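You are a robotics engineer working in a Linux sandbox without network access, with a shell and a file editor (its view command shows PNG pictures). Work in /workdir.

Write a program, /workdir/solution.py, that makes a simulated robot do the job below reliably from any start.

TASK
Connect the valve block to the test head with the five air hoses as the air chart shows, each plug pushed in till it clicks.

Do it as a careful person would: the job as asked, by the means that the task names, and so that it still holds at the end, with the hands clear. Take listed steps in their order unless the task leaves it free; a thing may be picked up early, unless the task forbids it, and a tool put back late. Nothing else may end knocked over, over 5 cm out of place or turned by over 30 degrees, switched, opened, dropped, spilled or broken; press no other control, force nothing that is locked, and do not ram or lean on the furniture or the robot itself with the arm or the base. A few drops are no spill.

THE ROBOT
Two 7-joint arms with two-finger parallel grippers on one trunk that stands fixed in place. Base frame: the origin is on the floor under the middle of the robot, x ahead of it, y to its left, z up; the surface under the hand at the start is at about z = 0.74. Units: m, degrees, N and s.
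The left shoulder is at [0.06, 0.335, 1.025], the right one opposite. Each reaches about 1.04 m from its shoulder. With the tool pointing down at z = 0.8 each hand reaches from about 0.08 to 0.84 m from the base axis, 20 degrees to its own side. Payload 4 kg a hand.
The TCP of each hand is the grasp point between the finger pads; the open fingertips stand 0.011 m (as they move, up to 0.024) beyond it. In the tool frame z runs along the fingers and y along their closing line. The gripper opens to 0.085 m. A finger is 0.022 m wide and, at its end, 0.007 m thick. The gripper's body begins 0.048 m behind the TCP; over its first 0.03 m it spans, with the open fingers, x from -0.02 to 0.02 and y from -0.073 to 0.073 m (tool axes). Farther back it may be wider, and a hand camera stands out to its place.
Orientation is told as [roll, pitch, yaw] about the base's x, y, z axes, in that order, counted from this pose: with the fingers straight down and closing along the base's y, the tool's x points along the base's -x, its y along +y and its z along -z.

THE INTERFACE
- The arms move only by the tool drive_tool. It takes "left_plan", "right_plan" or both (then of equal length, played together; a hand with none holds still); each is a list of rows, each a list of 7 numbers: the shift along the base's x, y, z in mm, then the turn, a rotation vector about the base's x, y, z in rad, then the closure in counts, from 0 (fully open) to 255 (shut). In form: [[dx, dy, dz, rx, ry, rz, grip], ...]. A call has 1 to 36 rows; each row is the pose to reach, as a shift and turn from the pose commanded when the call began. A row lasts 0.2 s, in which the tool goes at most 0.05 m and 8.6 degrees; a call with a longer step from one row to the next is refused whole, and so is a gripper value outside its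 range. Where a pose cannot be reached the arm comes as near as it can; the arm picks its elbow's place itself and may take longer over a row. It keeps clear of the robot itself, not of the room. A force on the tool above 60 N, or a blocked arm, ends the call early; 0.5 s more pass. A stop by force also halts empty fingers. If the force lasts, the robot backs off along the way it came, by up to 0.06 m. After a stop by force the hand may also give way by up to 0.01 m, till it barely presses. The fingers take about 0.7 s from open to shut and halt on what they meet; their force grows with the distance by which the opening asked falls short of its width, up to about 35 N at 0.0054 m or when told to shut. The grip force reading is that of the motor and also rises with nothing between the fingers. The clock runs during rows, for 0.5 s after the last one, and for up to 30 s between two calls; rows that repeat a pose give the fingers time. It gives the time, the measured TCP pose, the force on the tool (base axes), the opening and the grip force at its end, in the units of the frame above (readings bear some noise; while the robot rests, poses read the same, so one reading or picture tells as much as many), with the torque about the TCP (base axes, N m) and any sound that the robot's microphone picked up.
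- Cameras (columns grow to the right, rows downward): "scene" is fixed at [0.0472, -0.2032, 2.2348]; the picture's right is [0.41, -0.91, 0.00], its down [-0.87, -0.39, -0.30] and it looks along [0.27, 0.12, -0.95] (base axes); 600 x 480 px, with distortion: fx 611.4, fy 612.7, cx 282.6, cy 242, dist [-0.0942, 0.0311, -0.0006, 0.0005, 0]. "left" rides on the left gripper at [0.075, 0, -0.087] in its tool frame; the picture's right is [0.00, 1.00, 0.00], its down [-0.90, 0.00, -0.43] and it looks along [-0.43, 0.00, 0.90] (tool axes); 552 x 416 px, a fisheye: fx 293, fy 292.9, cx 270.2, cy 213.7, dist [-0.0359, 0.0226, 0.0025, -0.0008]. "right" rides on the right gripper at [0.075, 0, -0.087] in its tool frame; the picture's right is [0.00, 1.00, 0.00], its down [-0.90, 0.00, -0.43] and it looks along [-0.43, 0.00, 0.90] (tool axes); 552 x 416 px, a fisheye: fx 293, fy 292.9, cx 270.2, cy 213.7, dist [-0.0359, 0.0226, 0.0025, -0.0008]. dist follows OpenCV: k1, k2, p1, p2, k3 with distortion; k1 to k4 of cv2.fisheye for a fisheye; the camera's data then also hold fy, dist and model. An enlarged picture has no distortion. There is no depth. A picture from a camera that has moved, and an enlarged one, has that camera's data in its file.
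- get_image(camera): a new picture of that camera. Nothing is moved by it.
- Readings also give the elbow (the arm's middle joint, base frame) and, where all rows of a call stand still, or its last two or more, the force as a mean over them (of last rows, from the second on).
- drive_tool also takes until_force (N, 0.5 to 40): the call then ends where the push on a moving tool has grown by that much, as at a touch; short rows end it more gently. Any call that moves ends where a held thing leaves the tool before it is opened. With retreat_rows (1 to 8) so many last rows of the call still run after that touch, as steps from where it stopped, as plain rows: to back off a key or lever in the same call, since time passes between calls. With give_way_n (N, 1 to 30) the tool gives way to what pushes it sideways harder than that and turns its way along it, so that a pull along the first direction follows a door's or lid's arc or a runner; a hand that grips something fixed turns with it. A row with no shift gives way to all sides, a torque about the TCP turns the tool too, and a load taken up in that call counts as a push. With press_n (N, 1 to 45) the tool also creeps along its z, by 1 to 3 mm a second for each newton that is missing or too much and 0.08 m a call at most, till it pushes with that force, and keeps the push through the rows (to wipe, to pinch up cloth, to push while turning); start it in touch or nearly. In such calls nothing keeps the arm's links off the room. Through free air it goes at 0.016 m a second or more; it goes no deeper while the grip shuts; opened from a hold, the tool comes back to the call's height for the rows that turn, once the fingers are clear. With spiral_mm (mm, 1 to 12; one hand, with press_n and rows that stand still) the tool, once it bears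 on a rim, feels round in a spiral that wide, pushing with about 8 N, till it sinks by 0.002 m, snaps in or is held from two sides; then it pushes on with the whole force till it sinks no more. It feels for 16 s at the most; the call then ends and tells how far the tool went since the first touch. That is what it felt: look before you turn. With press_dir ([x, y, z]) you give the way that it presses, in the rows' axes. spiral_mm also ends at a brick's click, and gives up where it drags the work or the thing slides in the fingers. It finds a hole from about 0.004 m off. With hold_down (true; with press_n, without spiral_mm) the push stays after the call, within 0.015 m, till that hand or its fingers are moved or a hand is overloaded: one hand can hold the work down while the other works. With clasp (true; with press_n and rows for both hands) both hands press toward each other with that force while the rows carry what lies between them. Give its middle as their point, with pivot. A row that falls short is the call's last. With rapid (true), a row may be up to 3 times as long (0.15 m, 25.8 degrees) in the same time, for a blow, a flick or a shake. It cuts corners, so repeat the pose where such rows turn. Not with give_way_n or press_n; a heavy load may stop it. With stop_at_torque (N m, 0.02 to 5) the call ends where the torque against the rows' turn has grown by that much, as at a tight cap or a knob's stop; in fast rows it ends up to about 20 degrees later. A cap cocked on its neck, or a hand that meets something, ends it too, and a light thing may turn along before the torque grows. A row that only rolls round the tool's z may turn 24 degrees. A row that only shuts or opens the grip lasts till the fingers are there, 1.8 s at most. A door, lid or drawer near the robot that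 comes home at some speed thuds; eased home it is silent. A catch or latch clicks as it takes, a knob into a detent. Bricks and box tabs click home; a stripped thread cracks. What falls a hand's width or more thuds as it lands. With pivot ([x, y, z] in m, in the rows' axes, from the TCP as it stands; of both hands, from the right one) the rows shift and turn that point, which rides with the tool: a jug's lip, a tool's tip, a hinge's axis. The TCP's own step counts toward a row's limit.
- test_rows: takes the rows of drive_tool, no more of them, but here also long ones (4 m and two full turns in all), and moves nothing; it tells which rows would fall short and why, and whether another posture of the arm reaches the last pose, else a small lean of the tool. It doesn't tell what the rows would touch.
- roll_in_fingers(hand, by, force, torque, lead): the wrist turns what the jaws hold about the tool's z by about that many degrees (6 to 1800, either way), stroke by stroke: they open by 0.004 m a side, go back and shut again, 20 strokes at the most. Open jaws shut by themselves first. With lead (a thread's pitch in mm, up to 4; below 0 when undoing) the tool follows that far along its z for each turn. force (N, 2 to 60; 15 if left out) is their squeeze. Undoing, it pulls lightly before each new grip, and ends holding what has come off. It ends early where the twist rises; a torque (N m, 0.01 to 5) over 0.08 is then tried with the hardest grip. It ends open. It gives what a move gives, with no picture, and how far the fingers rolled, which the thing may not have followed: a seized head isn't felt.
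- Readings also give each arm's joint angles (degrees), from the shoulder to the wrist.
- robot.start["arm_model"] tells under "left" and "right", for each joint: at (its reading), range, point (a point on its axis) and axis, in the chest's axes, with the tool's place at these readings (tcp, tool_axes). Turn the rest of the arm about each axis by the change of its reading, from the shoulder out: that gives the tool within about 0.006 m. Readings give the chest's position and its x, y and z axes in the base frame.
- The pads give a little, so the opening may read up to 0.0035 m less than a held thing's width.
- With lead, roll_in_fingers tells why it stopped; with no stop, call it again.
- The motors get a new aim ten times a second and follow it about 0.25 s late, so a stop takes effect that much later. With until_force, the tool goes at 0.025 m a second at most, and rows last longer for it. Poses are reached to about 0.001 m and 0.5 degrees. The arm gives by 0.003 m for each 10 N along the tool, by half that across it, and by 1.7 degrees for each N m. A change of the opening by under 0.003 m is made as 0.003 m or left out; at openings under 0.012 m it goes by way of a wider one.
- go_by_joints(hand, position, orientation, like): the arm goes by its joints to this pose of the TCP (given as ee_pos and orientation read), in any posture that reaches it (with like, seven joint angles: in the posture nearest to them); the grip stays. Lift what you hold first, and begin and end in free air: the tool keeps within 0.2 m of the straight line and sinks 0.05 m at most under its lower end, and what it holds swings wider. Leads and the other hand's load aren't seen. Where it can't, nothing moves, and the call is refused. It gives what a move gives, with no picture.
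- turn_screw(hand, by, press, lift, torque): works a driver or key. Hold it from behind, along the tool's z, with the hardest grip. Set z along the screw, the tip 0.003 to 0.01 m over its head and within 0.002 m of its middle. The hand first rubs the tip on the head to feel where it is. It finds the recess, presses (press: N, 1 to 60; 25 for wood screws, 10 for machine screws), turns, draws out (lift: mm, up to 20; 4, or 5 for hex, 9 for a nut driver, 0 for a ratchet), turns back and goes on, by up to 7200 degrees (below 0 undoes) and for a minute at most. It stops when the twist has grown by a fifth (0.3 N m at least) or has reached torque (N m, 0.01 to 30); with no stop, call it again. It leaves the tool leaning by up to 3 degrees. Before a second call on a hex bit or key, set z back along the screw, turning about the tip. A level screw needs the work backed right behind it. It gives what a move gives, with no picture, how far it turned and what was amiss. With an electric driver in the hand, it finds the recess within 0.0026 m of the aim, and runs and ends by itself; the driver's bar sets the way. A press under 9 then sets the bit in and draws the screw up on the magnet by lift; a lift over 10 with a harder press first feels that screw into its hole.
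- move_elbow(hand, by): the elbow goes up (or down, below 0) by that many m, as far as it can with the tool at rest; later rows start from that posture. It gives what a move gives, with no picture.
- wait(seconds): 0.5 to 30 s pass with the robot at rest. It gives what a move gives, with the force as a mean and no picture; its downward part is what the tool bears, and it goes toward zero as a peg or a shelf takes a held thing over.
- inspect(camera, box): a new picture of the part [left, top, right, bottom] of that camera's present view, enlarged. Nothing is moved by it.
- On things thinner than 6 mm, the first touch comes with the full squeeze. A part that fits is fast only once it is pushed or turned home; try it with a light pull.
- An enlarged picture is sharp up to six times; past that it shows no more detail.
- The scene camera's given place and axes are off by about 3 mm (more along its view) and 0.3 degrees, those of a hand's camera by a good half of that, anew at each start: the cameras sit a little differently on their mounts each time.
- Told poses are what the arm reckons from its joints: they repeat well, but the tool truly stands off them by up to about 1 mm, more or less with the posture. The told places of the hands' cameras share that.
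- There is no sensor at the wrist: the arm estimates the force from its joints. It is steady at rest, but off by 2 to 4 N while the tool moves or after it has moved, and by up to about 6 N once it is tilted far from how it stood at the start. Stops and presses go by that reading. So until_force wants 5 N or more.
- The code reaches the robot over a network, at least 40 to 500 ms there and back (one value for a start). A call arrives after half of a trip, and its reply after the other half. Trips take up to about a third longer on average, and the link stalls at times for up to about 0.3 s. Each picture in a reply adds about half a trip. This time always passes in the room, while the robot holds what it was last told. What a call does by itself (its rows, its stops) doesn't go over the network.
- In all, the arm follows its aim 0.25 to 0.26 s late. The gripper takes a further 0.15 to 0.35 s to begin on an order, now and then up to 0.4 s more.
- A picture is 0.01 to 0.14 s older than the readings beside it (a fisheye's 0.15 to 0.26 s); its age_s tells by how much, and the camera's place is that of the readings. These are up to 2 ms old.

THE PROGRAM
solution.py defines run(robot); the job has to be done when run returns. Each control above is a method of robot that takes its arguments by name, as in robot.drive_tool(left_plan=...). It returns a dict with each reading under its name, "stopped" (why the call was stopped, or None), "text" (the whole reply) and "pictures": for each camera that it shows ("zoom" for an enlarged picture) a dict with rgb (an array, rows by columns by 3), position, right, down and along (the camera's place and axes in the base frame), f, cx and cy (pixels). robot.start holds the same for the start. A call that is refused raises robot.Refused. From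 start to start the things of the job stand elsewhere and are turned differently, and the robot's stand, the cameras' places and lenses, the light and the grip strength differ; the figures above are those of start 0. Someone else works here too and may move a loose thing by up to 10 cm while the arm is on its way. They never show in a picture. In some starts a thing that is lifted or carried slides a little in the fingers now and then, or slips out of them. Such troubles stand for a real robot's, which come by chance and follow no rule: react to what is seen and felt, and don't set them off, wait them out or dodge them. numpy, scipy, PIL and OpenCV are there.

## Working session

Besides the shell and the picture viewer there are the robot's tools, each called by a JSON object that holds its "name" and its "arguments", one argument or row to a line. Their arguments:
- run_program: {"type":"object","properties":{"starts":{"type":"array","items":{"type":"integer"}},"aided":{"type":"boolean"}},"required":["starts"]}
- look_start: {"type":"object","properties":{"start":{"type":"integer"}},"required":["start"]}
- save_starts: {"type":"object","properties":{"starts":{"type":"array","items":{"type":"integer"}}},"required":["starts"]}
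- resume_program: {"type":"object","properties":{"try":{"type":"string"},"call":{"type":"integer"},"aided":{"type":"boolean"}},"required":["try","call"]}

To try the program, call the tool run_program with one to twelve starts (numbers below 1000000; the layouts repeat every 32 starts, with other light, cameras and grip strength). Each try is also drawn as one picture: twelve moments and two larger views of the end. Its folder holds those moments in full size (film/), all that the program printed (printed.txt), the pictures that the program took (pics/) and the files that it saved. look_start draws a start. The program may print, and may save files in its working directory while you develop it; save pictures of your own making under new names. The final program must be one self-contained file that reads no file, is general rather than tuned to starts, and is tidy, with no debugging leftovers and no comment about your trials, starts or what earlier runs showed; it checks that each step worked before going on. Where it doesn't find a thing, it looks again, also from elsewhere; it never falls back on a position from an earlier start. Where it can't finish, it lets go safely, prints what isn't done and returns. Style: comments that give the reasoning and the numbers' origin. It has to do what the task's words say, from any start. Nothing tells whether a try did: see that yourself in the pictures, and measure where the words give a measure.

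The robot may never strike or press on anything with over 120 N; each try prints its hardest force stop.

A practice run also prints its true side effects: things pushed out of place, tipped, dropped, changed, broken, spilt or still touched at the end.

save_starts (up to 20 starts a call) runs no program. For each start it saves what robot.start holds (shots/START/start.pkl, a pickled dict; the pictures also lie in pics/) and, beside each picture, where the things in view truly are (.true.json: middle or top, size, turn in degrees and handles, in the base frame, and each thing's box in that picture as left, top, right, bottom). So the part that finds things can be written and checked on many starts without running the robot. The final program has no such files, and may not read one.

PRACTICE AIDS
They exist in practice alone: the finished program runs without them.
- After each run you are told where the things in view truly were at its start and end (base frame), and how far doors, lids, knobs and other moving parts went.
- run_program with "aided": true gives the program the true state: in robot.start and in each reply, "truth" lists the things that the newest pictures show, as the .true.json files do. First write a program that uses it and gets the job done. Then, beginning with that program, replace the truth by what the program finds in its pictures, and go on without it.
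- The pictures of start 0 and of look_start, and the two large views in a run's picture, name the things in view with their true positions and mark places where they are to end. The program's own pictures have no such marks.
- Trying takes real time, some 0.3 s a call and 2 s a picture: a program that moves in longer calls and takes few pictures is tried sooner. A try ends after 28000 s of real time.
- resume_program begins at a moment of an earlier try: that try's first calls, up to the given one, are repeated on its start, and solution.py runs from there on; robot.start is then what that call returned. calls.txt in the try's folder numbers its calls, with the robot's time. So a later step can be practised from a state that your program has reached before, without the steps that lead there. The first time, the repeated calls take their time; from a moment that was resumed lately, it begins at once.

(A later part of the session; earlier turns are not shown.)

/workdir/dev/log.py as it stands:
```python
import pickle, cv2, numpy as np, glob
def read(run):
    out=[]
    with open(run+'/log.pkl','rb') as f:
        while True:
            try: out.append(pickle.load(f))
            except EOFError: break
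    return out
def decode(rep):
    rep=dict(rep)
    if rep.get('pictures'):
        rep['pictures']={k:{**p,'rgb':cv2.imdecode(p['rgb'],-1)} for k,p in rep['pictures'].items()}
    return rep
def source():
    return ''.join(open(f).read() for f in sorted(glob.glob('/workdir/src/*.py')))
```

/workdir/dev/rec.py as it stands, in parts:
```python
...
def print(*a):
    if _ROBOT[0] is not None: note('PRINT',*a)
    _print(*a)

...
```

```bash
cd /workdir && cat src/40_plan.py
```

```text
# ======================================================================== where the hands may grip

GRIP_OPENING = 0.024                            # 4 mm to spare on each side of a sleeve
HOSE_OPENING = 0.017
MOST_LEAN = np.radians(13)                      # with more, the upper pad misses a sleeve's middle
PAD_HALF, FINGER_THICKNESS = 0.011, 0.007
# The nearly shut gripper in slices: height above the fingertips, reach toward the plug's tip,
# reach toward the hose (where the camera stands out), half width.
SLICES = [(0.0, 0.011, 0.011, 0.019), (0.03, 0.011, 0.011, 0.021), (0.041, 0.02, 0.02, 0.033),
          (0.051, 0.02, 0.02, 0.043), (0.072, 0.02, 0.02, 0.06), (0.093, 0.02, 0.02, 0.066),
          (0.099, -0.055, 0.098, 0.023), (0.112, 0.038, 0.038, 0.04), (0.16, 0.047, 0.1, 0.05),
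          (0.22, 0.05, 0.05, 0.05)]
# Points on a plug's nipple and hex, from where it is gripped.
STEEL = np.vstack([grid(GRIP_AT - np.arange(0.0, NIPPLE_END, 0.001), 0.001 * np.arange(-3, 4)),
                   grid(GRIP_AT - np.arange(NIPPLE_END, HEX_END, 0.001), 0.001 * np.arange(-6, 7))])
# The bench that is free for laying plugs down, from the middle between the two rows of ports.
FRONT_EDGE, FRONT_LIMIT, SIDE_LIMIT = -0.31, -0.285, 0.56


def outline(height, ahead, behind, half):
    """Points round a slice, so close together that no fixture's corner gets in between them."""
    along, across = (np.linspace(low, high, 2 + int((high - low) / 0.015))
                     for low, high in ((-behind, ahead), (-half, half)))
    return np.vstack([grid(along[[0, -1]], across, [height]), grid(along[1:-1], across[[0, -1]], [height])])


GRIPPER = np.vstack([outline(*part) for part in SLICES])


def placed(shape, points, yaws):
    """A shape given as (ahead, leftward[, up]), set at each of the points with each one's yaw."""
    flat = np.multiply.outer(np.exp(1j * np.asarray(yaws)), shape[:, 0] + 1j * shape[:, 1])
    up = shape[:, 2] if shape.shape[1] > 2 else 0.0
    return np.asarray(points)[..., None, :] + np.stack([flat.real, flat.imag, 0 * flat.real + up], -1)


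def fixture_gap(rows, seated, points):
    """Distance of points from the fixtures, their couplers and the seated plugs."""
    gap = np.inf
    for hand, row in rows.items():
        local = row.local(points)
        boxes = [(near, far, 0.0, half, -PORT_HEIGHT, top - PORT_HEIGHT) for near, far, half, top in row.boxes]
        boxes += [(0.0, COUPLER_LENGTH, 0.0, 2 * PORT_PITCH + COUPLER_RADIUS, -COUPLER_RADIUS, COUPLER_RADIUS)]
        boxes += [(-0.045, 0.0, (2 - port) * PORT_PITCH, SLEEVE_RADIUS, -SLEEVE_RADIUS, SLEEVE_RADIUS)
                  for side, port in seated if side == hand]
        for near, far, aside, half, low, high in boxes:
            outside = np.maximum([near, aside - half, low] - local, local - [far, aside + half, high])
            gap = np.minimum(gap, np.linalg.norm(np.maximum(outside, 0), axis=-1))
    return gap


def wrist_room(hand, points, yaws, lean):
    """How far the wrist stays outside the elbow's limit with the fingertips at these points."""
    up = placed(np.array([[0.0, -np.sin(lean), np.cos(lean)]]), np.zeros(3), yaws)[..., 0, :]
    return np.linalg.norm(points + (FINGERTIP + WRIST) * up - SHOULDER * [1, SIDE[hand], 1], axis=-1) - NEAREST


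def outward(hand, yaws):
    """Degrees by which that wrist must turn outward to get to these yaws; it has -20 to 284."""
    return np.degrees(SIDE[hand] * Arms.wrist_yaw(hand, yaws))


def least_lean(hand, point, yaw):
    """The roll about a plug's axis that lets the hand reach it close to its shoulder; None if none does."""
    leans = sorted(np.linspace(-MOST_LEAN, MOST_LEAN, 27), key=abs)
    return next((lean for lean in leans if wrist_room(hand, point, yaw, lean) > 0), None)


def way_in(view, plug, colours, rows, seated):
    """How the fingers get to a plug that is seen from straight above, among hoses of these colours.

    None if they can come down open; else the nearest offset at which they pass when shut.
    """
    rgb = cv2.GaussianBlur(view.rgb, (0, 0), 1.5)
    maps = colour_maps(rgb, np.median(rgb, (0, 1)))
    hoses = sum((maps[colour] for colour in colours), np.zeros(rgb.shape[:2], np.float32))

    def blocked(offsets, half_width):
        shape = grid(np.linspace(-PAD_HALF - 0.002, PAD_HALF + 0.002, 9), np.linspace(-half_width, half_width, 13))
        points = placed(shape, plug.point + offsets, np.full(len(offsets), plug.yaw))
        ahead = points[..., :1] - rows["left"].middle[0]
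        return (view.sample(points + hanging_height(ahead) * UP, hoses) > 0.5).mean(-1)

    if blocked(np.zeros((1, 3)), GRIP_OPENING / 2 + FINGER_THICKNESS)[0] < 0.02:
        return None
    offsets = grid(*[np.arange(-0.033, 0.034, 0.003)] * 2, [0.0])
    gaps = fixture_gap(rows, seated, placed(GRIPPER, plug.point + offsets + 0.01 * UP, np.full(len(offsets), plug.yaw)))
    costs = np.linalg.norm(offsets, axis=-1) + blocked(offsets, FINGER_THICKNESS + 0.003) + (gaps.min(-1) < 0.003)
    return offsets[costs.argmin()]


def hanging_curve(first, second):
    """About where a hose lies once it joins these two ports: a Bezier loop of its length."""
    t = np.linspace(0, 1, 150)[:, None]
    a, b = (port - [PLUG_END - NIPPLE_END, 0, 0] for port in (first, second))

    def loop(depth):
        return a + (b - a) * t * t * (3 - 2 * t) - 3 * t * (1 - t) * [depth, 0, 0]

    return loop(min(np.arange(0.05, 0.35, 0.005), key=lambda d: abs(arc_lengths(loop(d))[-1] - HOSE_LENGTH)))


# ======================================================================== how a hose follows a hand

# A hose with its plugs is taken as a springy chain that rubs on the bench; places are x + iy.
# Its stiffness (m^2) and friction (per m, and where it touches another hose), in units of a plug's
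# friction, match the shapes that such a hose takes when it is dragged.
LINKS, STIFFNESS, HOSE_FRICTION, CROSSING_FRICTION = 14, 0.03, 6.0, 0.4
RAISED = 0.15                                   # this much on each side of a lifting hand rubs less
GUIDED = 10.0                                   # among connected hoses it slides along, but hardly sideways
MOST_BEND = np.radians(40)                      # from link to link; a much sharper bend leaves a kink
LOW_LIFT, HIGH_LIFT = 0.025, 0.065              # over loose hoses, and over connected ones
END = {"left": 0, "right": -1}


def flat(points):
    return np.asarray(points)[..., 0] + 1j * np.asarray(points)[..., 1]


def settle(chains, friction, fenced, held=(), places=None):
    """Where the chains come to rest when their held nodes go to these places.

    It is the least sum of bending energy and friction work, found by reweighted least squares.
    """
    lengths, aims = abs(np.diff(chains)), chains.copy()
    aims[:, held] = places
    ways = np.exp(1j * np.angle(np.gradient(chains, axis=-1)))[..., None]
    sideways = np.where(fenced, GUIDED, 1.0)[..., None]

    def effort(slides):
        return (slides / ways).real + 1j * sideways * (slides / ways).imag

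    state = np.column_stack([chains[:, 0].real, chains[:, 0].imag, np.unwrap(np.angle(np.diff(chains)))])
    bends = np.diff(np.eye(LINKS + 2)[2:], axis=0)
    spring, behind = STIFFNESS / lengths.mean() * bends.T @ bends, np.tri(LINKS + 1, LINKS, -1)
    for creep in (0.01, 0.004, 0.002, 0.001, 0.0005, None):
        links = lengths * np.exp(1j * state[:, 2:])
        nodes = flat(state)[:, None] + links @ behind.T
        if creep is None:
            return nodes
        slides = effort((nodes - aims)[..., None])
        weights = friction[:, None] / np.maximum(abs(slides), creep)
        weights[:, held] = 1e5
        slopes = effort(np.concatenate([np.broadcast_to([1, 1j], (*nodes.shape, 2)), 1j * links[:, None] * behind], -1))
        weighted = (slopes.conj() * weights).transpose(0, 2, 1)
        pull = (weighted @ slides).real + (state @ spring)[..., None]
        state = state - np.linalg.solve((weighted @ slopes).real + spring, pull)[..., 0]


def sprung(chains, link):
    """The chains lying straight on from that link."""
    return chains[..., [link]] + (np.arange(LINKS + 1) - link) * np.diff(chains)[..., [link]]


def sharpest(chains):
    return abs(np.diff(np.unwrap(np.angle(np.diff(chains))))).max(-1)


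def beside(chains, points):
    """For each chain and point: the signed distance (NaN beyond the ends), and the nearest node."""
    nearest = abs(points[:, None] - chains[:, None]).argmin(-1)
    way = np.take_along_axis(np.gradient(chains, axis=-1), nearest, -1)
    local = (points - np.take_along_axis(chains, nearest, -1)) / way * abs(way)
    beyond = ((nearest == 0) & (local.real < -0.03)) | ((nearest == LINKS) & (local.real > 0.03))
    return np.where(beyond, np.nan, local.imag), nearest


# ======================================================================== what to do next

Grip = namedtuple("Grip", "cost hand point yaw lean opening")
Shift = namedtuple("Shift", "gain colour grip move turn lift")


def lacking(room, doubt):
    """How likely (0 to 1) there is no room, when it is known to within this doubt."""
    return ramp(room, doubt, -0.5 * doubt)


class Layout:
    """One survey of the bench, what is in the way there, and what would clear it.

    A connected hose hangs as a loop that fences in what lies under it, so plugs that are hard to
    get at are best moved before that. The measure is 'trouble': about 1 for each plug that can't
    be taken at its turn, in the best order of connecting.
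    """

    def __init__(self, bench, rows, chart, seated, missed):
        self.bench, self.rows, self.seated = bench, rows, seated
        # Where a grip on a plug has failed twice, something is in the way that the map doesn't show.
        self.shunned = [a for a, b in combinations(missed, 2) if abs(a - b) < 0.015]
        self.floor = bench.z - 0.006
        self.loops, self.hoses, self.plugs, self.chains, self.unseen, self.connected = {}, {}, {}, {}, [], []
        for colour, ports in chart.items():
            places = {hand: rows[hand].ports[ports[hand]] for hand in HANDS}
            self.loops[colour] = hanging_curve(*places.values())
            fixed = {hand: place for hand, place in places.items() if (hand, ports[hand]) in seated}
            if len(fixed) == 2:
                self.connected.append(colour)
            elif hose := bench.trace(colour, *fixed.values()):
                self.add(hose, fixed)
            else:
                self.unseen.append(colour)
        self.loose = list(self.hoses)
        self.rooms = {colour: self.distances(self.covered(colour)) for colour in self.loose}
        self.hanging_room = self.distances(bench.hanging | (sum(bench.maps[c] for c in self.unseen) > 0.5))
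        self.free = {colour: np.min([self.hanging_room, *(self.rooms[c] for c in self.loose if c != colour)], 0)
                     for colour in self.loose}
        self.clutter_room = self.distances(bench.clutter)
        self.fence = np.maximum.accumulate(bench.hanging, 0)        # all between the loops and the ports
        self.under = {(a, b): a != b and bench.lies_under(self.hoses[a], self.hoses[b])
                      for a in self.loose for b in self.loose}
        self.orders = np.array(list(permutations(range(len(self.loose)))))
        self.costs = np.zeros((len(self.loose),) * 2)
        for k, colour in enumerate(self.loose):
            self.costs[k], self.costs[:, k] = (c[0] for c in self.costs_of(colour, self.chains[colour][None], 0.0))

    def add(self, hose, fixed):
        """Notes a traced hose, whose seated end (if any) is its last, from its left end to its right."""
        if "left" in fixed or (not fixed and hose.curve[-1, 1] > hose.curve[0, 1]):
            hose = Hose(hose.colour, hose.curve[::-1], hose.plugs[::-1])
        plugs = {hand: hose.plugs[END[hand]] for hand in HANDS if hand not in fixed}
        ends = {hand: flat(place) - (GRIP_AT - NIPPLE_END) for hand, place in fixed.items()}
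        hidden = max(HOSE_LENGTH - arc_lengths(hose.curve)[-1], 0) / max(list(plugs.values()).count(None), 1)
        for hand, plug in plugs.items():
            # A hidden plug lies straight on from where its hose is last seen.
            curve = hose.curve[::int(SIDE[hand])]
            beyond = curve[0] + (hidden + PLUG_END - GRIP_AT) * unit(curve[0] - curve[10])
            ends[hand] = flat(plug.point if plug else beyond)
        line = np.r_[ends["left"], flat(hose.curve), ends["right"]]
        run = np.r_[0, np.cumsum(abs(np.diff(line)))]
        self.chains[hose.colour] = np.interp(np.linspace(0, run[-1], LINKS + 1), run, line)
        self.hoses[hose.colour], self.plugs[hose.colour] = hose, plugs

    # ---- room for the hands ----

    def covered(self, colour):
        """The cells that this hose takes, with its plugs' steel ends, which have no colour."""
        taken = self.bench.maps[colour] > 0.5
        for plug in filter(None, self.plugs[colour].values()):
            taken[self.bench.cell(placed(STEEL, plug.point, plug.yaw))] = True
        return taken

    def distances(self, taken):
        """Each cell's distance from those that are taken, or from the map's far edge."""
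        return ndimage.distance_transform_edt(np.pad(~taken[:-1], ((0, 1), (0, 0)))) * self.bench.STEP

    def on_bench(self, places):
        return np.stack([np.real(places), np.imag(places), np.full(np.shape(places), self.floor)], -1)

    def fenced(self, places):
        return self.fence[self.bench.cell(self.on_bench(places))]

    def finger_room(self, distances, places, yaws, opening=GRIP_OPENING):
        """Least distance (by that map) from where the fingers come down and close, less a millimetre."""
        inner = SLEEVE_RADIUS if opening == GRIP_OPENING else HOSE_RADIUS
        across = np.linspace(inner + 0.002, opening / 2 + FINGER_THICKNESS, 4)
        shape = grid(np.linspace(-PAD_HALF, PAD_HALF, 5), np.r_[-across, across])
        distances = distances[self.bench.cell(placed(shape, self.on_bench(places), yaws))]
        # Below zero it counts how much of the footprint is taken, to tell bad from worse.
        return distances.min(-1) - 0.001 - 0.01 * np.mean(distances == 0, -1)

    def body_room(self, places, yaws):
        """Least distance, less 4 mm, of the gripper from fixtures and other bulky things."""
        points = self.on_bench(places)
        gap = fixture_gap(self.rows, self.seated, placed(GRIPPER, points, yaws)).min(-1)
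        behind = self.bench.middle[0] + 0.02 - points[..., 0]       # chart and bin stand behind the ports
        return np.minimum(np.minimum(gap, behind), self.clutter_room[self.bench.cell(points)] - 0.05) - 0.004

    def loop_gap(self, colour, places):
        """How far places lie outside the loop that this hose makes once connected; below 0 inside."""
        loop = flat(self.loops[colour][::4])
        nearest = loop[abs(places[..., None] - loop).argmin(-1)]
        return np.copysign(abs(places - nearest), ((places - nearest) / (nearest - loop.mean())).real)
< truncated lines 276-307 >
...ch.middle)
        nearest = -offsets.real[abs(offsets.imag) < 0.24].max(initial=-1.0)
        height = np.interp(nearest, [0.04, 0.15] if self.seated else [0.005, 0.02], [0.03, 0.085])
        # Connected hoses across it may hold its middle down; then each half needs an S-bend's extra length.
        held_down = tugged and self.fenced(self.chains[colour]).any()
        return height, max(0.006, held_down * 0.6 * height ** 2 / (0.4 * HOSE_LENGTH))

    # ---- the order of connecting ----

    def costs_of(self, colour, chains, travel):
        """With this hose lying as each of the chains (after a hand's travel): the trouble if it is
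        connected before each loose hose, and if after it. Its own place holds what no order helps."""
        k = self.loose.index(colour)
        before, after = np.zeros((2, len(chains), len(self.loose)))
        others = [(j, other) for j, other in enumerate(self.loose) if j != k]
        # A hose is mapped to 1 mm; the forecast for a moved one is rougher, the further it goes.
        doubt = 0.007 + 0.08 * travel if np.any(travel) else 0.001
        for hand in self.plugs[colour]:
            places, yaws, own, loops, rooms = self.plug_rooms(colour, hand, chains)
            # The further a plug lies toward a fixture, inside the loops or over the bench's edge,
            # the more moves it takes to get it out.
            offset = places - flat(self.bench.middle)
            depth = np.max([np.clip(np.minimum(offset.real + 0.07, 0.29 - abs(offset.imag)), 0, 0.1),
                            self.fenced(places) * (offset.real - FRONT_LIMIT), FRONT_EDGE - offset.real], 0)
            before[:, k] += lacking(np.minimum(own, loops), doubt) * (1 + 4 * depth)
            for other in self.connected:
                before[:, k] += 0.15 * lacking(self.loop_gap(other, places), doubt)
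            for j, other in others:
                before[:, j] += 0.8 * lacking(rooms[other], doubt)
                # Loops hang within 15 mm of their forecast, and the fingers need 15 more.
                after[:, j] += 0.7 * lacking(self.loop_gap(other, places) - 0.025, doubt + 0.015)
        after[:, k] = before[:, k]
        # Points 5 mm apart along the hose and its plugs, with its radius there.
        shares = np.linspace(-0.75, LINKS + 0.75, 125)
        link = np.clip(shares.astype(int), 0, LINKS - 1)
        line = chains[:, link] + (shares - link) * np.diff(chains)[:, link]
        radius = np.where(abs(shares - LINKS / 2) > LINKS / 2 - 0.3, SLEEVE_RADIUS, HOSE_RADIUS)
        for j, other in others:
            # A hose that is drawn from under another one takes that along; all else equal, far ones go first.
            nearer = self.chains[other].real.mean() - chains.real.mean(-1)
            before[:, j] += 0.4 * self.under[colour, other] + 0.3 * np.maximum(nearer, 0)
            after[:, j] += 0.4 * self.under[other, colour] + 0.3 * np.maximum(-nearer, 0)
            for hand in self.plugs[other]:
                place, yaw, _, _, rooms = self.plug_rooms(other, hand, self.chains[other][None])
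                before[:, j] += 0.7 * lacking(self.loop_gap(colour, place) - 0.025, 0.016)
                local = (line - place) * np.exp(-1j * yaw)
                room = np.maximum(abs(local.real) - PAD_HALF, abs(local.imag) - GRIP_OPENING / 2 - FINGER_THICKNESS)
                room = (room - radius).min(-1) - 0.001 if np.any(travel) else rooms[colour]
                after[:, j] += 0.8 * lacking(room, doubt)
        return before, after

    def troubles(self, costs):
        """The trouble of each order, given the costs of each hose going before each other one."""
        turn = np.argsort(self.orders)
        return np.einsum("...ab,oab->...o", costs, turn[:, :, None] <= turn[:, None])

    def next_hose(self, setbacks):
        """The hose that is best connected now; None if none can be taken."""
        troubles = self.troubles(self.costs)
        ready = [(troubles[self.orders[:, 0] == k].min() + 0.15 * setbacks[colour] + len(self.plugs[colour]), colour)
                 for k, colour in enumerate(self.loose) if self.can_take(colour)]
        return min(ready)[1] if ready else None

    # ---- moving a hose aside ----

    def grips(self, colour, tried):
        """The best place to grip each link of this hose. Earlier grips ('tried') count against it."""
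        chain, curve = self.chains[colour], flat(self.hoses[colour].curve)
        options = [(flat(plug.point), plug.yaw, GRIP_OPENING) for plug in self.plugs[colour].values() if plug]
        # Behind a seated plug the hose is still so high in the air that the map misplaces it.
        seats = [chain[END[hand]] for hand in HANDS if hand not in self.plugs[colour]]
        options += [(curve[i], np.angle(curve[i + 4] - curve[i - 4]), HOSE_OPENING) for i in range(6, len(curve) - 6, 2)
                    if all(abs(curve[i] - seat) > 0.14 for seat in seats)
                    and curve[i].real > self.bench.middle[0] + FRONT_EDGE]
        best = {}
        for place, along, opening in options:
            link, point = int(abs(chain[1:] + chain[:-1] - 2 * place).argmin()), self.on_bench(place)
            hand = HANDS[2 * link >= LINKS]
            room = self.finger_room(self.free[colour], place, along, opening)
            # Fingers that stand on a neighbour still reach a plug, but not a thin hose.
            cost = (0.15 * ramp(room, 0.004, 0.0) + (60 if opening == GRIP_OPENING else 300) * max(-room, 0)
                    + 0.6 * (self.finger_room(self.hanging_room, place, along, opening) < 0)
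                    + 0.5 * (self.bench.maps[colour][self.bench.cell(point)] < 0.5)
                    + 0.6 * any(abs(place - spot) < 0.02 for spot in self.shunned)
                    + sum(0.3 if abs(place - other) < 0.02 else 0.1 for other in tried))
            for yaw in sorted((along, along + np.pi), key=lambda y: abs(outward(hand, y) - 90)):
                lean = least_lean(hand, point, yaw)
                if lean is None or (lean and opening == HOSE_OPENING) or abs(outward(hand, yaw) - 132) > 152:
                    continue
                if self.body_room(place, yaw) > 0 and (link not in best or cost < best[link].cost):
                    best[link] = Grip(cost, hand, point, yaw, lean, opening)
        return best

    def swept(self, colour, chains, place):
        """The area (m^2) through which this hose, lifted at that place, would push other hoses."""
        now, area = self.chains[colour], np.zeros(len(chains))
        for other in self.loose:
            if other != colour and not self.under[other, colour]:   # it rides over those below it
                (start,), (nearest,) = beside(now[None], self.chains[other])
                pushed = -beside(chains, self.chains[other])[0] * np.sign(start) + 2 * HOSE_RADIUS
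                low = 1.0 if self.under[colour, other] else ramp(abs(now[nearest] - place), 0.03, RAISED)
                area += np.nansum(np.maximum(pushed, 0) * low, -1) * HOSE_LENGTH / LINKS
        return area

    def forecast(self, colour, link, place, moves, turns, caught):
        """How the hose lies when it is held by that link at each step of these moves, and once let go there."""
        now, held = self.chains[colour], [link, link + 1]
        friction = np.r_[1.0, np.full(LINKS - 1, HOSE_FRICTION * HOSE_LENGTH / LINKS), 1.0]
        friction += CROSSING_FRICTION * (self.free[colour][self.bench.cell(self.on_bench(now))] < 0.009)
        for hand in set(HANDS) - set(self.plugs[colour]):
            friction[[END[hand], END[hand] + int(SIDE[hand])]] = 1000.0
        lifted = friction * np.clip(abs(now - place) / RAISED, 0.05, 1.0) ** 2
        trailing = np.where(np.arange(LINKS + 1) <= link, "left" in caught, "right" in caught)
        chains, outcomes = [np.tile(now, (moves.shape[1], 1))], []
        for move, turn in zip(moves, turns):
            places = (place + move)[:, None] + np.outer(np.exp(1j * turn), now[held] - place)
            chains.append(settle(chains[-1], lifted, trailing & self.fenced(chains[-1]), held, places))
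            outcomes.append(settle(chains[-1], friction, trailing & self.fenced(chains[-1])))
        return np.array(chains[1:]), np.array(outcomes)

    def bumps(self, colour, place, outcomes):
        """The risk from a dragged plug, which shoves what it runs into or is turned aside by it."""
        now, risk = self.chains[colour], np.zeros(outcomes.shape[:2])
        for end in (END[hand] for hand in self.plugs[colour]):
            if abs(now[end] - place) > 0.05:
                path = np.concatenate([np.full((1, risk.shape[1]), now[end]), outcomes[..., end]])
                tips = self.on_bench(path - np.diff(path, axis=0, prepend=path[:1]) / 2)
                for other in self.rooms.keys() - {colour}:
                    near = self.rooms[other][self.bench.cell(tips)] < 0.01
                    risk += (0.1 if self.under[other, colour] else 0.25) * np.maximum.accumulate(near[1:] & ~near[:-1])
                risk += 0.25 * np.maximum.accumulate(fixture_gap(self.rows, self.seated, tips[1:] + 0.005 * UP) < 0.015)
        return risk

    def springs(self, colour, link, held, hands):
        """The risk that these plugs roll, so that a bowed hose springs straight toward the bench's edge.

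        It may go over, or knock a hose off that lies there.
        """
        chains = np.concatenate([np.broadcast_to(self.chains[colour], held[:1].shape), held]) - self.bench.middle[0]
        lying, straight = (c.real[..., [END[hand] for hand in hands]] for c in (chains, sprung(chains, link)))
        # A hose's own wiggles make for 4 cm of seeming bow.
        risk = ramp(lying - straight, 0.04, 0.12) * ramp(straight, FRONT_EDGE + 0.14, FRONT_EDGE + 0.05)
        return 0.6 * np.maximum.accumulate(risk.max(-1, initial=0.0))[1:]

    def shifts(self, colour, link, grip, caution, least):
        """Tries straight moves from this grip in steps of 2 cm; the best that gains over 'least', or None."""
        now, curve, hand, place = self.chains[colour], self.hoses[colour].curve, grip.hand, flat(grip.point)
        bearings = np.radians([0, 15, 30, 55, 90, 125, 150, 165])
        # A plug that hangs over the edge has to be swung right round in one go, or it slides back.
        overboard = now.real.min() < self.bench.middle[0] + FRONT_EDGE
        rates = np.radians([-12, -8, 8, 12] if overboard else [-4, 0, 4])
        bearings, rates = grid(grip.yaw + np.r_[bearings, bearings + np.pi], rates).T
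        steps = np.arange(1, 12)[:, None]
        moves, turns = 0.02 * steps * np.exp(1j * bearings), steps * rates
        caught = [side for side in self.plugs[colour]
                  if self.fenced(now[END[side]]) and abs(now[END[side]] - place) > 0.01]
        held, outcomes = self.forecast(colour, link, place, moves, turns, caught)

        points = self.on_bench(place + moves)
        allowed = ((self.body_room(place + moves, grip.yaw + turns) > -0.001)
                   & (wrist_room(hand, points, grip.yaw + turns, grip.lean) > -0.002)
                   & (abs(outward(hand, grip.yaw) + SIDE[hand] * np.degrees(turns) - 132) < 152)
                   & (SIDE[hand] * (points - self.bench.middle)[..., 1] > -0.2))
        # Fingers that cross a connected hose drag it along and pull its plug out, unless they pass above it.
        clearance = np.clip(self.hanging_room[self.bench.cell(grip.point)] - 0.003, 0.012, 0.022)
        high = np.logical_or.accumulate(self.hanging_room[self.bench.cell(points)] < clearance)
        if caught:
            # A plug among the loops comes out only the way it went in: drawn back by its hose.
            behind = {"left": now[max(link - 2, 0)], "right": now[min(link + 3, LINKS)]}
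            allowed &= np.any([np.cos(bearings - np.angle(place - behind[side])) > 0.75 for side in caught], 0)
        elif np.any((abs(flat(curve) - place) < RAISED) & (self.bench.maps[colour][self.bench.cell(curve)] < 0.3)):
            allowed &= ~high                            # it would lift the hose that covers it
        for side in HANDS:
            end, links = END[side], link if side == "left" else link - LINKS
            if side in caught:
                # Once it comes free it springs straight, which must not fling it over the edge.
                allowed &= ((sprung(held, link)[..., end].real - self.bench.middle[0] > -0.24)
                            | (outcomes[..., end].real - self.bench.middle[0] > -0.16))
            elif side not in self.plugs[colour]:
                tether = max(abs(links) * HOSE_LENGTH / LINKS - 0.04, abs(place - now[end]))    # to a seated plug
                allowed &= abs(place + moves - now[end]) < tether
        allowed &= sharpest(held) < max(MOST_BEND, sharpest(now) + 0.1)
        offsets, start = outcomes - flat(self.bench.middle), now - flat(self.bench.middle)
        allowed &= np.all((offsets.real > np.minimum(FRONT_LIMIT, start.real - 0.005))
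                          & (abs(offsets.imag) < np.maximum(SIDE_LIMIT, abs(start.imag) + 0.005)), -1)
        allowed = np.logical_and.accumulate(allowed)
        if not allowed.any():
            return None
        risks = (0.6 * abs(moves) + 0.15 * high + self.bumps(colour, place, outcomes))[allowed]
        springs = self.springs(colour, link, held, self.plugs[colour].keys() - caught)[allowed]
        moves, turns, high, outcomes = moves[allowed], turns[allowed], high[allowed], outcomes[allowed]
        risks += 150 * self.swept(colour, outcomes, place)
        k, costs = self.loose.index(colour), np.tile(self.costs, (len(moves), 1, 1))
        costs[:, k], costs[:, :, k] = self.costs_of(colour, outcomes, abs(moves))
        gains = self.troubles(self.costs).min() - self.troubles(costs).min(-1) - grip.cost - caution * risks
        if gains.max() <= least:
            return None
        # A hose seldom springs, so that only decides among the moves that are worth making.
        gains = np.where(gains > least, gains - springs, -np.inf)
        best = gains.argmax()
        return Shift(gains[best], colour, grip, self.on_bench(moves[best]) * [1, 1, 0], turns[best],
                     HIGH_LIFT if high[best] else LOW_LIFT)

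    def best_shift(self, tried, caution, least):
        """The Shift that lessens the trouble most for its risk; None if none gains over 'least'."""
        # Only hoses that have a part in the best order's trouble are worth moving.
        turn = np.argsort(self.orders[self.troubles(self.costs).argmin()])
        costs = self.costs * (turn[:, None] <= turn)
        parts = np.maximum(costs.max(0), costs.max(1))
        shifts = [self.shifts(colour, link, grip, caution, least) for colour, part in zip(self.loose, parts)
                  if part > 0.25 for link, grip in self.grips(colour, tried[colour]).items()]
        return max(filter(None, shifts), key=lambda shift: shift.gain, default=None)
```

```bash
cd /workdir && sed -n 262,300p src/60_job.py; sed -n 274,310p src/40_plan.py; cat dev/rec.py; cat t55.py; cat dev/show.py
```

```text
    def free_hands(self):
        """After a setback: lays down what is held, back along the way it came, and rises."""
        held = {hand: path[::-1] for hand, path in self.carried.items() if self.arms.width(hand) > 0.0015}
        try:
            if len(held) < 2:
                self.let_go([hand for hand in HANDS if hand not in held])
            if held:
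                legs = max(len(path) for path in held.values())
                self.arms.move({hand: path[:1] * (legs - len(path)) + path for hand, path in held.items()},
                               step=0.02, until_force=12)
        finally:
            if held:
                self.let_go(list(held))

    # ---- moving a plug aside, and connecting a hose ----

    def shift(self, shift):
        """Moves a hose a little, lifted over its neighbours, so that the plugs can be gripped cleanly."""
        grip, hand = shift.grip, shift.grip.hand
        self.shifts += 1
        self.reached_for.discard(shift.colour)
        self.tried[shift.colour].append(flat(grip.point))
        pose = self.grip_pose(hand, grip.point, grip.yaw, grip.opening)
        self.approach({hand: pose.backed(0.125)})
        start = self.take(shift.colour, {hand: pose}, grip.opening)[hand]
        goal = Pose(start.position + shift.move, *(start.angles + [shift.turn, 0, 0]))
        # It is laid down from a hose's thickness up, in case another one lies there.
        self.carried[hand] = [start.moved(0.004 * UP)]
        self.carry({hand: [start.moved(shift.lift * UP), goal.moved(shift.lift * UP)]})
        del self.carried[hand]
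        self.arms.move({hand: [goal.moved(0.005 * UP)]}, until_force=8)
        self.let_go([hand])

    def connect(self, colour, plugs, height, slack):
        """Picks up the hose's loose plugs, one in each hand, and plugs them in."""
        try:
            plugs, ways = self.look_at_plugs(colour, plugs)
            starts = self.take(colour, {hand: self.grip_pose(hand, plug.point, plug.yaw, GRIP_OPENING)
        nearest = loop[abs(places[..., None] - loop).argmin(-1)]
        return np.copysign(abs(places - nearest), ((places - nearest) / (nearest - loop.mean())).real)

    def plug_rooms(self, colour, hand, chains):
        """For that plug with its hose lying as these chains: its places and yaws, the room that the
        fixtures and the arm's limits leave, that from the loops, and that from each loose hose."""
        end, plug = END[hand], self.plugs[colour][hand]
        places, now = chains[:, end], self.chains[colour]
        yaws = np.angle(places - chains[:, end + int(SIDE[hand])])
        if plug:
            yaws += plug.yaw - np.angle(now[end] - now[end + int(SIDE[hand])])
        points = self.on_bench(places)
        rooms = [self.body_room(places, yaws), places.real - self.bench.middle[0] - FRONT_EDGE,
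                 np.maximum(*(wrist_room(hand, points, yaws, lean) for lean in (-MOST_LEAN, MOST_LEAN))),
                 0.001 * (110 - abs(outward(hand, yaws) - 90)), *(abs(places - spot) - 0.02 for spot in self.shunned)]
        if plug is None:
            rooms.append(abs(places - now[end]) - 0.04)
        if len(self.plugs[colour]) == 2:                            # both hands work at once
            rooms.append((chains[:, 0] - chains[:, -1]).imag - 0.27)
        others = {other: self.finger_room(self.rooms[other], places, yaws) for other in self.loose if other != colour}
        return places, yaws, np.min(rooms, 0), self.finger_room(self.hanging_room, places, yaws), others

    def can_take(self, colour, among_loops=False):
        """Whether this hose's loose plugs can be gripped as they lie: cleanly, or by parting the loops."""
        rooms = [self.plug_rooms(colour, hand, self.chains[colour][None])[2:] for hand in self.plugs[colour]]
        return all(min([own, *others.values()]) > 0 and (among_loops or loops > 0) for own, loops, others in rooms)

    def lift(self, colour, tugged):
        """How far this hose's plugs go up where they lie, and how far each goes in to give it slack.

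        A slack hose would bow out on the bench and sweep its neighbours along, so it is lifted high
        and almost taut; but less high under couplers or seated plugs.
        """
        offsets = self.chains[colour] - flat(self.bench.middle)
        nearest = -offsets.real[abs(offsets.imag) < 0.24].max(initial=-1.0)
        height = np.interp(nearest, [0.04, 0.15] if self.seated else [0.005, 0.02], [0.03, 0.085])
        # Connected hoses across it may hold its middle down; then each half needs an S-bend's extra length.


# ---------------- development only ----------------
import pickle as _pk, time as _time, traceback as _tb
class Recorder:
    def __init__(s, robot):
        s._r = robot; s.start = robot.start; s.Refused = robot.Refused; s.tag = ''
        s._f = open('log.pkl', 'wb'); s._put('start', {}, robot.start); s.n = 0
    def _put(s, name, kw, rep):
        rep = dict(rep)
        if rep.get('pictures'):
            rep['pictures'] = {k: {**p, 'rgb': cv2.imencode('.png', np.ascontiguousarray(p['rgb']))[1]} for k, p in rep['pictures'].items()}
        _pk.dump((name, kw, rep, s.tag), s._f); s._f.flush()
    def __getattr__(s, name):
        f = getattr(s._r, name)
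        def g(**kw):
            try:
                rep = f(**kw)
            except s.Refused as e:
                s._put(name, kw, {'refused': str(e)}); raise
            s.n += 1; s._put(name, kw, rep); s.last = rep
            return rep
        return g
_run = run
def run(robot):
    np.set_printoptions(precision=4, suppress=True, linewidth=200)
    t = _time.process_time()
    _run(Recorder(robot))
    print('cpu', round(_time.process_time() - t, 1))
_ROBOT=[None]
_Rec=Recorder
class Recorder(_Rec):
    def __init__(s,robot): _Rec.__init__(s,robot); _ROBOT[0]=s
Job.MAX_ROUNDS=40
def note(*a, layout=None, shift=None):
    r=_ROBOT[0]
    txt=' '.join(np.array2string(x,precision=1) if isinstance(x,np.ndarray) else '%.3g'%x if isinstance(x,float) else 'shift %s %s g%.2f at %s yaw %.0f by %s turn %.0f o%.0f lift %.0f cost %.2f'%(x.colour,x.grip.hand,x.gain,x.grip.point[:2].round(3),np.degrees(x.grip.yaw),x.move[:2].round(3),np.degrees(x.turn),1000*x.grip.opening,1000*x.lift,x.grip.cost) if isinstance(x,Shift) else str(x) for x in a)
    with open('notes.txt','a') as f: f.write(f'[{r.n}] {txt}\n')
    if layout is not None:
        M=layout.bench; PAL={'red':(0,0,255),'yellow':(0,220,255),'green':(0,200,0),'blue':(255,120,0),'white':(255,255,255)}
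        im=np.zeros(M.seen.shape+(3,),np.float32); im[M.seen]=70; im[M.clutter]=(90,0,90)
        for c in COLOURS: im=im*(1-M.maps[c][...,None])+M.maps[c][...,None]*np.array(PAL[c])
        im=im.astype(np.uint8); im[M.hanging&(im.max(-1)<100)]=(110,110,30)
        px=lambda p:tuple(int(v) for v in M.cell(p)[::-1])
        for h in layout.hoses.values():
            im[M.cell(h.curve)]=0
            for p in h.plugs:
                if p: cv2.line(im,px(p.at(0.046)),px(p.at(-0.01)),(255,0,255),1)
        if shift:
            cv2.arrowedLine(im,px(shift.grip.point),px(shift.grip.point+shift.move),(255,0,255),2)
        im=im[::-1,::-1][35:290,50:-50].copy(); cv2.putText(im,f'{r.n} {txt}'[:48],(5,20),0,0.6,(255,255,0),1); cv2.imwrite('map_%03d.png'%r.n,im)
        _pk.dump((layout.chains,shift and (shift.colour,flat(shift.grip.point),flat(shift.move),shift.turn,shift.grip.opening,None)),open('chains_%03d.pkl'%r.n,'wb'))
_print=print
def print(*a):
    if _ROBOT[0] is not None: note('PRINT',*a)
    _print(*a)

def true_hold(colour,pose):
    P=[t for t in _ROBOT[0].last.get('truth',[]) if t['name']==colour+' hose plug']
    P=sorted(P,key=lambda t:np.linalg.norm(np.array(t['centre'])-pose.position))[:1]
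    return ' '.join('%s tilt %.0f yaw %s'%(np.round(1000*pose.rotation.inv().apply(np.array(t['centre'])-pose.position),1),t.get('tilt',0)-90+np.degrees(pose.angles[1]),t['yaw']) for t in P)
import sys; sys.path.insert(0,'dev')
from replay import *
cases=[('runs/045_start135',175,'yellow','right'),('runs/052_start203',141,'blue','left'),('runs/054_start239',114,'red','left'),('runs/065_start388',104,'white','right'),('runs/061_start249',75,'white','left'),('runs/065_start346',56,'yellow','right')]
ims=[]
for run,i,c,h in cases:
    L=read(run); print(run,c,h)
    ims.append(cv2.resize(list(decode(L[i][2])['pictures'].values())[0]['rgb'],(420,420)))
    last=None; pose=None
    for k in range(i-17,i+1):
        r=L[k][2]
        if h+'_ee_pos' not in r: continue
        pos=np.array(r[h+'_ee_pos']); R=Rotation.from_euler('xyz',r[h+'_orientation'],degrees=True)
        T=sorted([t for t in r.get('truth',[]) if t['name']==c+' hose plug'],key=lambda t:np.linalg.norm(t['centre']-pos))
        if not T or np.linalg.norm(T[0]['centre']-pos)>0.06: continue
        t=T[0]; s='pos %s ori %s w %.4f F%.0f rel %s tilt %s yaw %s'%(pos,r[h+'_orientation'],r[h+'_width'],r[h+'_finger_force'],np.round(1000*R.inv().apply(t['centre']-pos),1),t.get('tilt'),t['yaw'])
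        key=(tuple(pos.round(3)),t.get('tilt'),round(r[h+'_width'],3))
        if key!=last: print('  ',k,s)
        last=key
cv2.imwrite('view/tilts.png',np.vstack([np.hstack(ims[:3]),np.hstack(ims[3:])])[...,::-1])
import sys; sys.path.insert(0,'/workdir/dev')
from log import *
L=read(sys.argv[1]); a=int(sys.argv[2]) if len(sys.argv)>2 else 0; b=int(sys.argv[3]) if len(sys.argv)>3 else len(L)
J='-j' in sys.argv
for i,(n,kw,r,tag) in list(enumerate(L))[a:b]:
    if n in('get_image','inspect'): print(i,n,kw,tag); continue
    k={x:(len(v) if 'plan' in x else v) for x,v in kw.items()}
    print(i,n,k,tag,r.get('time'),'STOP' if r.get('stopped') else '',r.get('stopped') or '',r.get('heard',''),r.get('refused',''),{x:v for x,v in r.items() if not x.startswith(('left_','right_','chest','time','text','pictures','stopped','truth','heard','arm_model','refused'))} or '')
    for h in ('left','right'):
        if h+'_ee_pos' in r and (n=='start' or h+'_plan' in kw or kw.get('hand')==h): print('     ',h[0],r[h+'_ee_pos'],r[h+'_orientation'],'F',r[h+'_force'],'w',r[h+'_width'],r[h+'_joint angles'] if J else '')
```

```bash
cd /workdir && python3 dev/show.py runs/065_start388 92 125 2>&1 | cut -c1-260 | head -80; grep -n "hold" runs/065_start388/notes.txt | head -20
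```

```text
92 drive_tool {'left_plan': 6, 'until_force': 10}  218.7     {"left joints allow a turn about the tool's z of": [150.0, -330.0]}
      l [0.4706, 0.2923, 0.7647] [-0.3, 0.1, 86.4] F [-0.8, 1.1, 0.0] w 0.0244 
93 drive_tool {'right_plan': 7, 'until_force': 10}  220.9     {"right joints allow a turn about the tool's z of": [320.0, -160.0]}
      r [0.4341, -0.2537, 0.7645] [-0.2, 0.1, -92.2] F [1.9, 0.8, 0.2] w 0.0244 
94 drive_tool {'left_plan': 2, 'right_plan': 2}  222.8     {"left joints allow a turn about the tool's z of": [150.0, -330.0], "right joints allow a turn about the tool's z of": [320.0, -160.0]}
      l [0.4711, 0.2926, 0.7651] [0.0, 0.2, 86.5] F [-0.6, 0.0, -0.2] w 0.0161 
      r [0.4343, -0.2537, 0.7647] [-0.1, 0.1, -92.3] F [2.0, 1.0, 0.7] w 0.0156 
95 drive_tool {'left_plan': 27, 'right_plan': 27, 'until_force': 8}  239.8     {"left joints allow a turn about the tool's z of": [60.0, -350.0], "right joints allow a turn about the tool's z of": [360.0, -50.0]}
      l [0.5538, -0.0054, 0.8497] [-0.1, -0.2, 0.3] F [-1.7, 0.4, -1.0] w 0.0156 
      r [0.5541, -0.3005, 0.8492] [0.3, 0.0, -0.2] F [-0.6, 0.0, 0.2] w 0.0161 
96 drive_tool {'left_plan': 4}  241.5     {"left joints allow a turn about the tool's z of": [60.0, -350.0]}
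      l [0.5806, -0.0051, 0.833] [-0.1, -0.6, -0.2] F [-0.7, -0.5, -0.6] w 0.0156 
97 inspect {'camera': 'left', 'box': [193, 208, 343, 358]} 
98 drive_tool {'left_plan': 3}  243.8     {"left joints allow a turn about the tool's z of": [60.0, -350.0]}
      l [0.5781, -0.0058, 0.8102] [0.3, 0.3, 0.3] F [-0.9, 1.0, -1.3] w 0.0156 
99 drive_tool {'left_plan': 3, 'press_n': 25, 'press_dir': [0.999995971958383, 0.002838321160287046, 0.0], 'pivot': [0.03148576636658651, 0.00027110952003831824, -0.018645988528064872], 'spiral_mm': 6}  249.0 STOP stopped in row 3 (left hand): it sank and bear
      l [0.6085, -0.0057, 0.8096] [0.4, 1.7, -0.2] F [-2.8, 0.5, -2.6] w 0.0156 
100 drive_tool {'left_plan': 2}  250.6     {"left joints allow a turn about the tool's z of": [50.0, -340.0]}
      l [0.6085, -0.0057, 0.8095] [0.4, 1.7, -0.2] F [-1.4, 0.3, -2.0] w 0.0244 
101 drive_tool {'left_plan': 4}  252.3     {"left joints allow a turn about the tool's z of": [40.0, -340.0]}
      l [0.6088, -0.006, 0.8899] [0.4, 1.6, -0.3] F [-1.0, 0.9, -0.3] w 0.0244 
102 drive_tool {'left_plan': 4}  254.0     {"left joints allow a turn about the tool's z of": [50.0, -350.0]}
      l [0.5887, 0.0747, 0.9201] [0.4, 1.6, -0.2] F [-1.1, -0.1, -1.2] w 0.0244 
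103 drive_tool {'right_plan': 4}  255.7     {"right joints allow a turn about the tool's z of": [360.0, -40.0]}
      r [0.5808, -0.3001, 0.8326] [-0.1, -0.7, -0.1] F [2.5, -1.3, 2.7] w 0.0161 
104 inspect {'camera': 'right', 'box': [192, 204, 342, 354]} 
105 drive_tool {'right_plan': 3}  258.0     {"right joints allow a turn about the tool's z of": [360.0, -40.0]}
      r [0.5808, -0.3, 0.8326] [-0.1, -0.7, -0.1] F [2.6, -1.5, 2.7] w 0.0161 
106 inspect {'camera': 'right', 'box': [192, 203, 342, 353]} 
107 drive_tool {'left_plan': 2}  260.1     {"left joints allow a turn about the tool's z of": [50.0, -350.0]}
      l [0.5886, 0.0742, 0.9198] [0.4, 1.7, -0.2] F [-1.0, -0.2, -1.1] w 0.0244 
108 drive_tool {'right_plan': 24, 'until_force': 12}  271.5   thud, thud  {"right joints allow a turn about the tool's z of": [320.0, -160.0]}
      r [0.4341, -0.2535, 0.7697] [0.1, 0.2, -92.1] F [2.8, -0.2, 4.6] w 0.0161 
109 drive_tool {'right_plan': 2}  273.4     {"right joints allow a turn about the tool's z of": [320.0, -160.0]}
      r [0.4338, -0.2534, 0.7685] [0.0, 0.2, -92.1] F [2.4, 0.8, 2.5] w 0.024 
110 drive_tool {'right_plan': 5}  275.3     {"right joints allow a turn about the tool's z of": [320.0, -170.0]}
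      r [0.4336, -0.2537, 0.8901] [0.1, 0.2, -92.1] F [-1.2, 0.9, -1.3] w 0.024 
111 drive_tool {'left_plan': 14, 'right_plan': 14}  279.0   thud  {"left joints allow a turn about the tool's z of": [70.0, -340.0], "right joints allow a turn about the tool's z of": [360.0, -50.0]}
      l [0.4797, 0.1316, 1.0395] [0.3, 0.1, -0.2] F [-0.9, -0.4, -1.6] w 0.0851 
      r [0.4798, -0.3291, 1.0391] [0.2, -0.2, -0.2] F [-0.1, 1.9, -2.1] w 0.0851 
112 get_image {'camera': 'left'} 
113 get_image {'camera': 'right'} 
114 drive_tool {'left_plan': 5, 'right_plan': 5}  282.9     {"left joints allow a turn about the tool's z of": [50.0, -330.0], "right joints allow a turn about the tool's z of": [350.0, -50.0]}
      l [0.5489, 0.0108, 1.0393] [-0.1, -0.2, 0.3] F [-1.8, 0.4, -0.5] w 0.0851 
      r [0.5487, -0.2087, 1.0394] [-0.2, 0.2, -0.1] F [-0.6, 1.7, -0.5] w 0.0851 
115 get_image {'camera': 'left'} 
116 get_image {'camera': 'right'} 
117 drive_tool {'left_plan': 9, 'right_plan': 9}  287.8     {"left joints allow a turn about the tool's z of": [70.0, -350.0], "right joints allow a turn about the tool's z of": [360.0, -40.0]}
      l [0.4287, 0.2712, 1.04] [-0.3, 0.0, -0.1] F [-0.4, 0.2, -0.5] w 0.0851 
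      r [0.4287, -0.4692, 1.0405] [0.1, -0.1, 0.1] F [-0.7, 0.6, -1.7] w 0.0851 
118 get_image {'camera': 'left'} 
119 get_image {'camera': 'right'} 
120 drive_tool {'left_plan': 16, 'right_plan': 16}  295.0     {"left joints allow a turn about the tool's z of": [180.0, -330.0], "right joints allow a turn about the tool's z of": [360.0, -140.0]}
      l [0.3995, 0.2357, 0.8899] [0.2, 0.3, 89.9] F [-1.1, 0.6, 0.2] w 0.0851 
      r [0.3862, -0.4593, 0.889] [-0.2, 0.1, -90.1] F [0.7, 0.8, 1.2] w 0.0851 
121 inspect {'camera': 'left', 'box': [207, 33, 327, 153]} 
122 inspect {'camera': 'right', 'box': [209, 33, 329, 153]} 
123 drive_tool {'left_plan': 9, 'right_plan': 9}  299.1     {"left joints allow a turn about the tool's z of": [170.0, -310.0], "right joints allow a turn about the tool's z of": [350.0, -150.0]}
      l [0.402, 0.163, 0.7899] [-0.1, -0.3, 88.2] F [-0.8, 0.7, -0.5] w 0.024 
      r [0.3877, -0.3854, 0.7901] [0.2, 0.1, -89.7] F [-0.1, 0.3, 0.0] w 0.0244 
124 drive_tool {'left_plan': 7, 'until_force': 10}  301.4     {"left joints allow a turn about the tool's z of": [170.0, -310.0]}
      l [0.4018, 0.1628, 0.7647] [-0.2, 0.1, 88.2] F [-1.1, 0.8, -0.9] w 0.024 
7:[38] hold green left [ 11.4  -0.  -17. ] 5.44 0.4459539 [ 10.3  -0.6 -15.5] tilt 4 yaw 91.0
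9:[45] hold green right [ 11.2   0.5 -18.4] 0.562 0.3757441 [ 10.8  -0.4 -17.1] tilt 0 yaw 90.0
15:[73] hold yellow left [ 11.9   0.2 -18.1] 0.75 0.43802246 [ 11.4   0.1 -16.6] tilt 0 yaw 91.0
17:[80] hold yellow right [ 10.4   0.5 -16.4] 4.5 0.39266974 [ 10.4  -0.8 -15.8] tilt 4 yaw 90.0
22:[97] hold white left [ 12.6   0.  -18.9] 1.12 0.43888834 [ 12.2   0.2 -17.1] tilt 0 yaw 90.0
24:[104] hold white right [ 10.5   0.5 -17.4] 1.88 0.07061695 [ 10.   -0.9 -13.7] tilt 30 yaw 103.0
25:[106] hold white right [ 10.9   0.2 -16.2] 9.38 0.06469124 [ 10.   -1.  -13.7] tilt 30 yaw 103.0
30:[129] hold red left [ 12.    0.1 -18.9] 0.75 0.42525885 [ 11.3  -0.2 -17.3] tilt 0 yaw 90.0
32:[136] hold red right [ 10.8   0.3 -17.2] 3 0.37343472 [ 10.4  -0.9 -16.3] tilt 3 yaw 90.0
```

```bash
cd /workdir && cat > t56.py <<'EOF'
import glob,re,numpy as np
R=[]
for f in sorted(glob.glob('runs/*/notes.txt')):
    n=int(f.split('/')[1][:3])
    if n<44: continue
    L=open(f).read().split('\n')
    for k,l in enumerate(L):
        m=re.match(r'\[(\d+)\] hold (\w+) (\w+) \[(.*?)\] (\S+) (\S+)(.*)',l)
        if m:
            t=re.search(r'tilt (-?\d+)',m[7])
            pres=0;ok=False
            for l2 in L[k+1:]:
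                if ' press ' in l2:
                    pres+=1
                    if re.search(r'\] 1 ',l2): ok=True
                else: break
            R.append((f.split('/')[1],m[1],m[2],m[3],[float(v) for v in m[4].split()],float(m[5]),float(m[6]),int(t[1]) if t else None,pres,ok))
print(len(R))
p=np.array([r[5] for r in R]); print(np.histogram(p,[-20,-5,0,3,6,9,11,13,15,17,20,40]))
for r in R:
    if r[5]>10 or r[6]<0.22 or (r[7] or 0)>10 or abs(r[4][0]-11)>5: print(r)
EOF
python3 t56.py
```

```text
581
(array([  6,  59, 456,  47,   4,   3,   1,   0,   1,   3,   1]), array([-20,  -5,   0,   3,   6,   9,  11,  13,  15,  17,  20,  40]))
('045_start135', '175', 'yellow', 'right', [11.1, 0.1, -18.3], 4.5, 0.14685728, 32, 0, False)
('045_start135', '177', 'yellow', 'right', [10.9, 0.3, -17.3], 3.38, 0.14057663, 32, 0, False)
('052_start145', '219', 'blue', 'left', [10.5, 0.4, -17.9], 3.19, 0.16793172, 3, 0, False)
('052_start145', '221', 'blue', 'left', [10.4, 0.2, -17.6], 3.56, 0.17294513, 3, 7, False)
('052_start145', '302', 'green', 'left', [12.0, 0.5, -18.5], -0.188, 0.2151814, 0, 1, True)
('052_start203', '141', 'blue', 'left', [9.9, 0.1, -17.7], 2.25, 0.1650751, 32, 0, False)
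('052_start203', '143', 'blue', 'left', [10.4, 0.0, -17.7], 2.44, 0.16971143, 32, 0, False)
('054_start233', '86', 'green', 'right', [13.0, 0.2, -18.3], 9.56, 0.3751013, 11, 2, True)
('054_start239', '114', 'red', 'left', [9.7, 0.4, -17.7], 2.06, 0.1667973, 28, 0, False)
('054_start239', '116', 'red', 'left', [9.8, 0.4, -17.3], 1.88, 0.16816023, 28, 0, False)
('054_start239', '255', 'white', 'left', [10.2, 0.1, -15.6], 11.6, 0.45032653, 11, 1, True)
('061_start249', '75', 'white', 'left', [11.7, 1.1, -14.2], 17.4, 0.3131237, 28, 7, False)
('061_start249', '89', 'white', 'left', [9.3, 0.1, -12.7], 18.2, -0.0033857715, 55, 0, False)
('061_start249', '91', 'white', 'left', [9.8, 0.3, -14.0], 16.7, 0.020871092, 55, 0, False)
('065_start346', '56', 'yellow', 'right', [7.5, -0.0, -12.7], 17.8, 0.3182486, 25, 7, False)
('065_start346', '69', 'yellow', 'right', [8.2, 0.0, -14.5], 21.2, 0.37976664, 14, 0, False)
('065_start388', '104', 'white', 'right', [10.5, 0.5, -17.4], 1.88, 0.07061695, 30, 0, False)
('065_start388', '106', 'white', 'right', [10.9, 0.2, -16.2], 9.38, 0.06469124, 30, 0, False)
```

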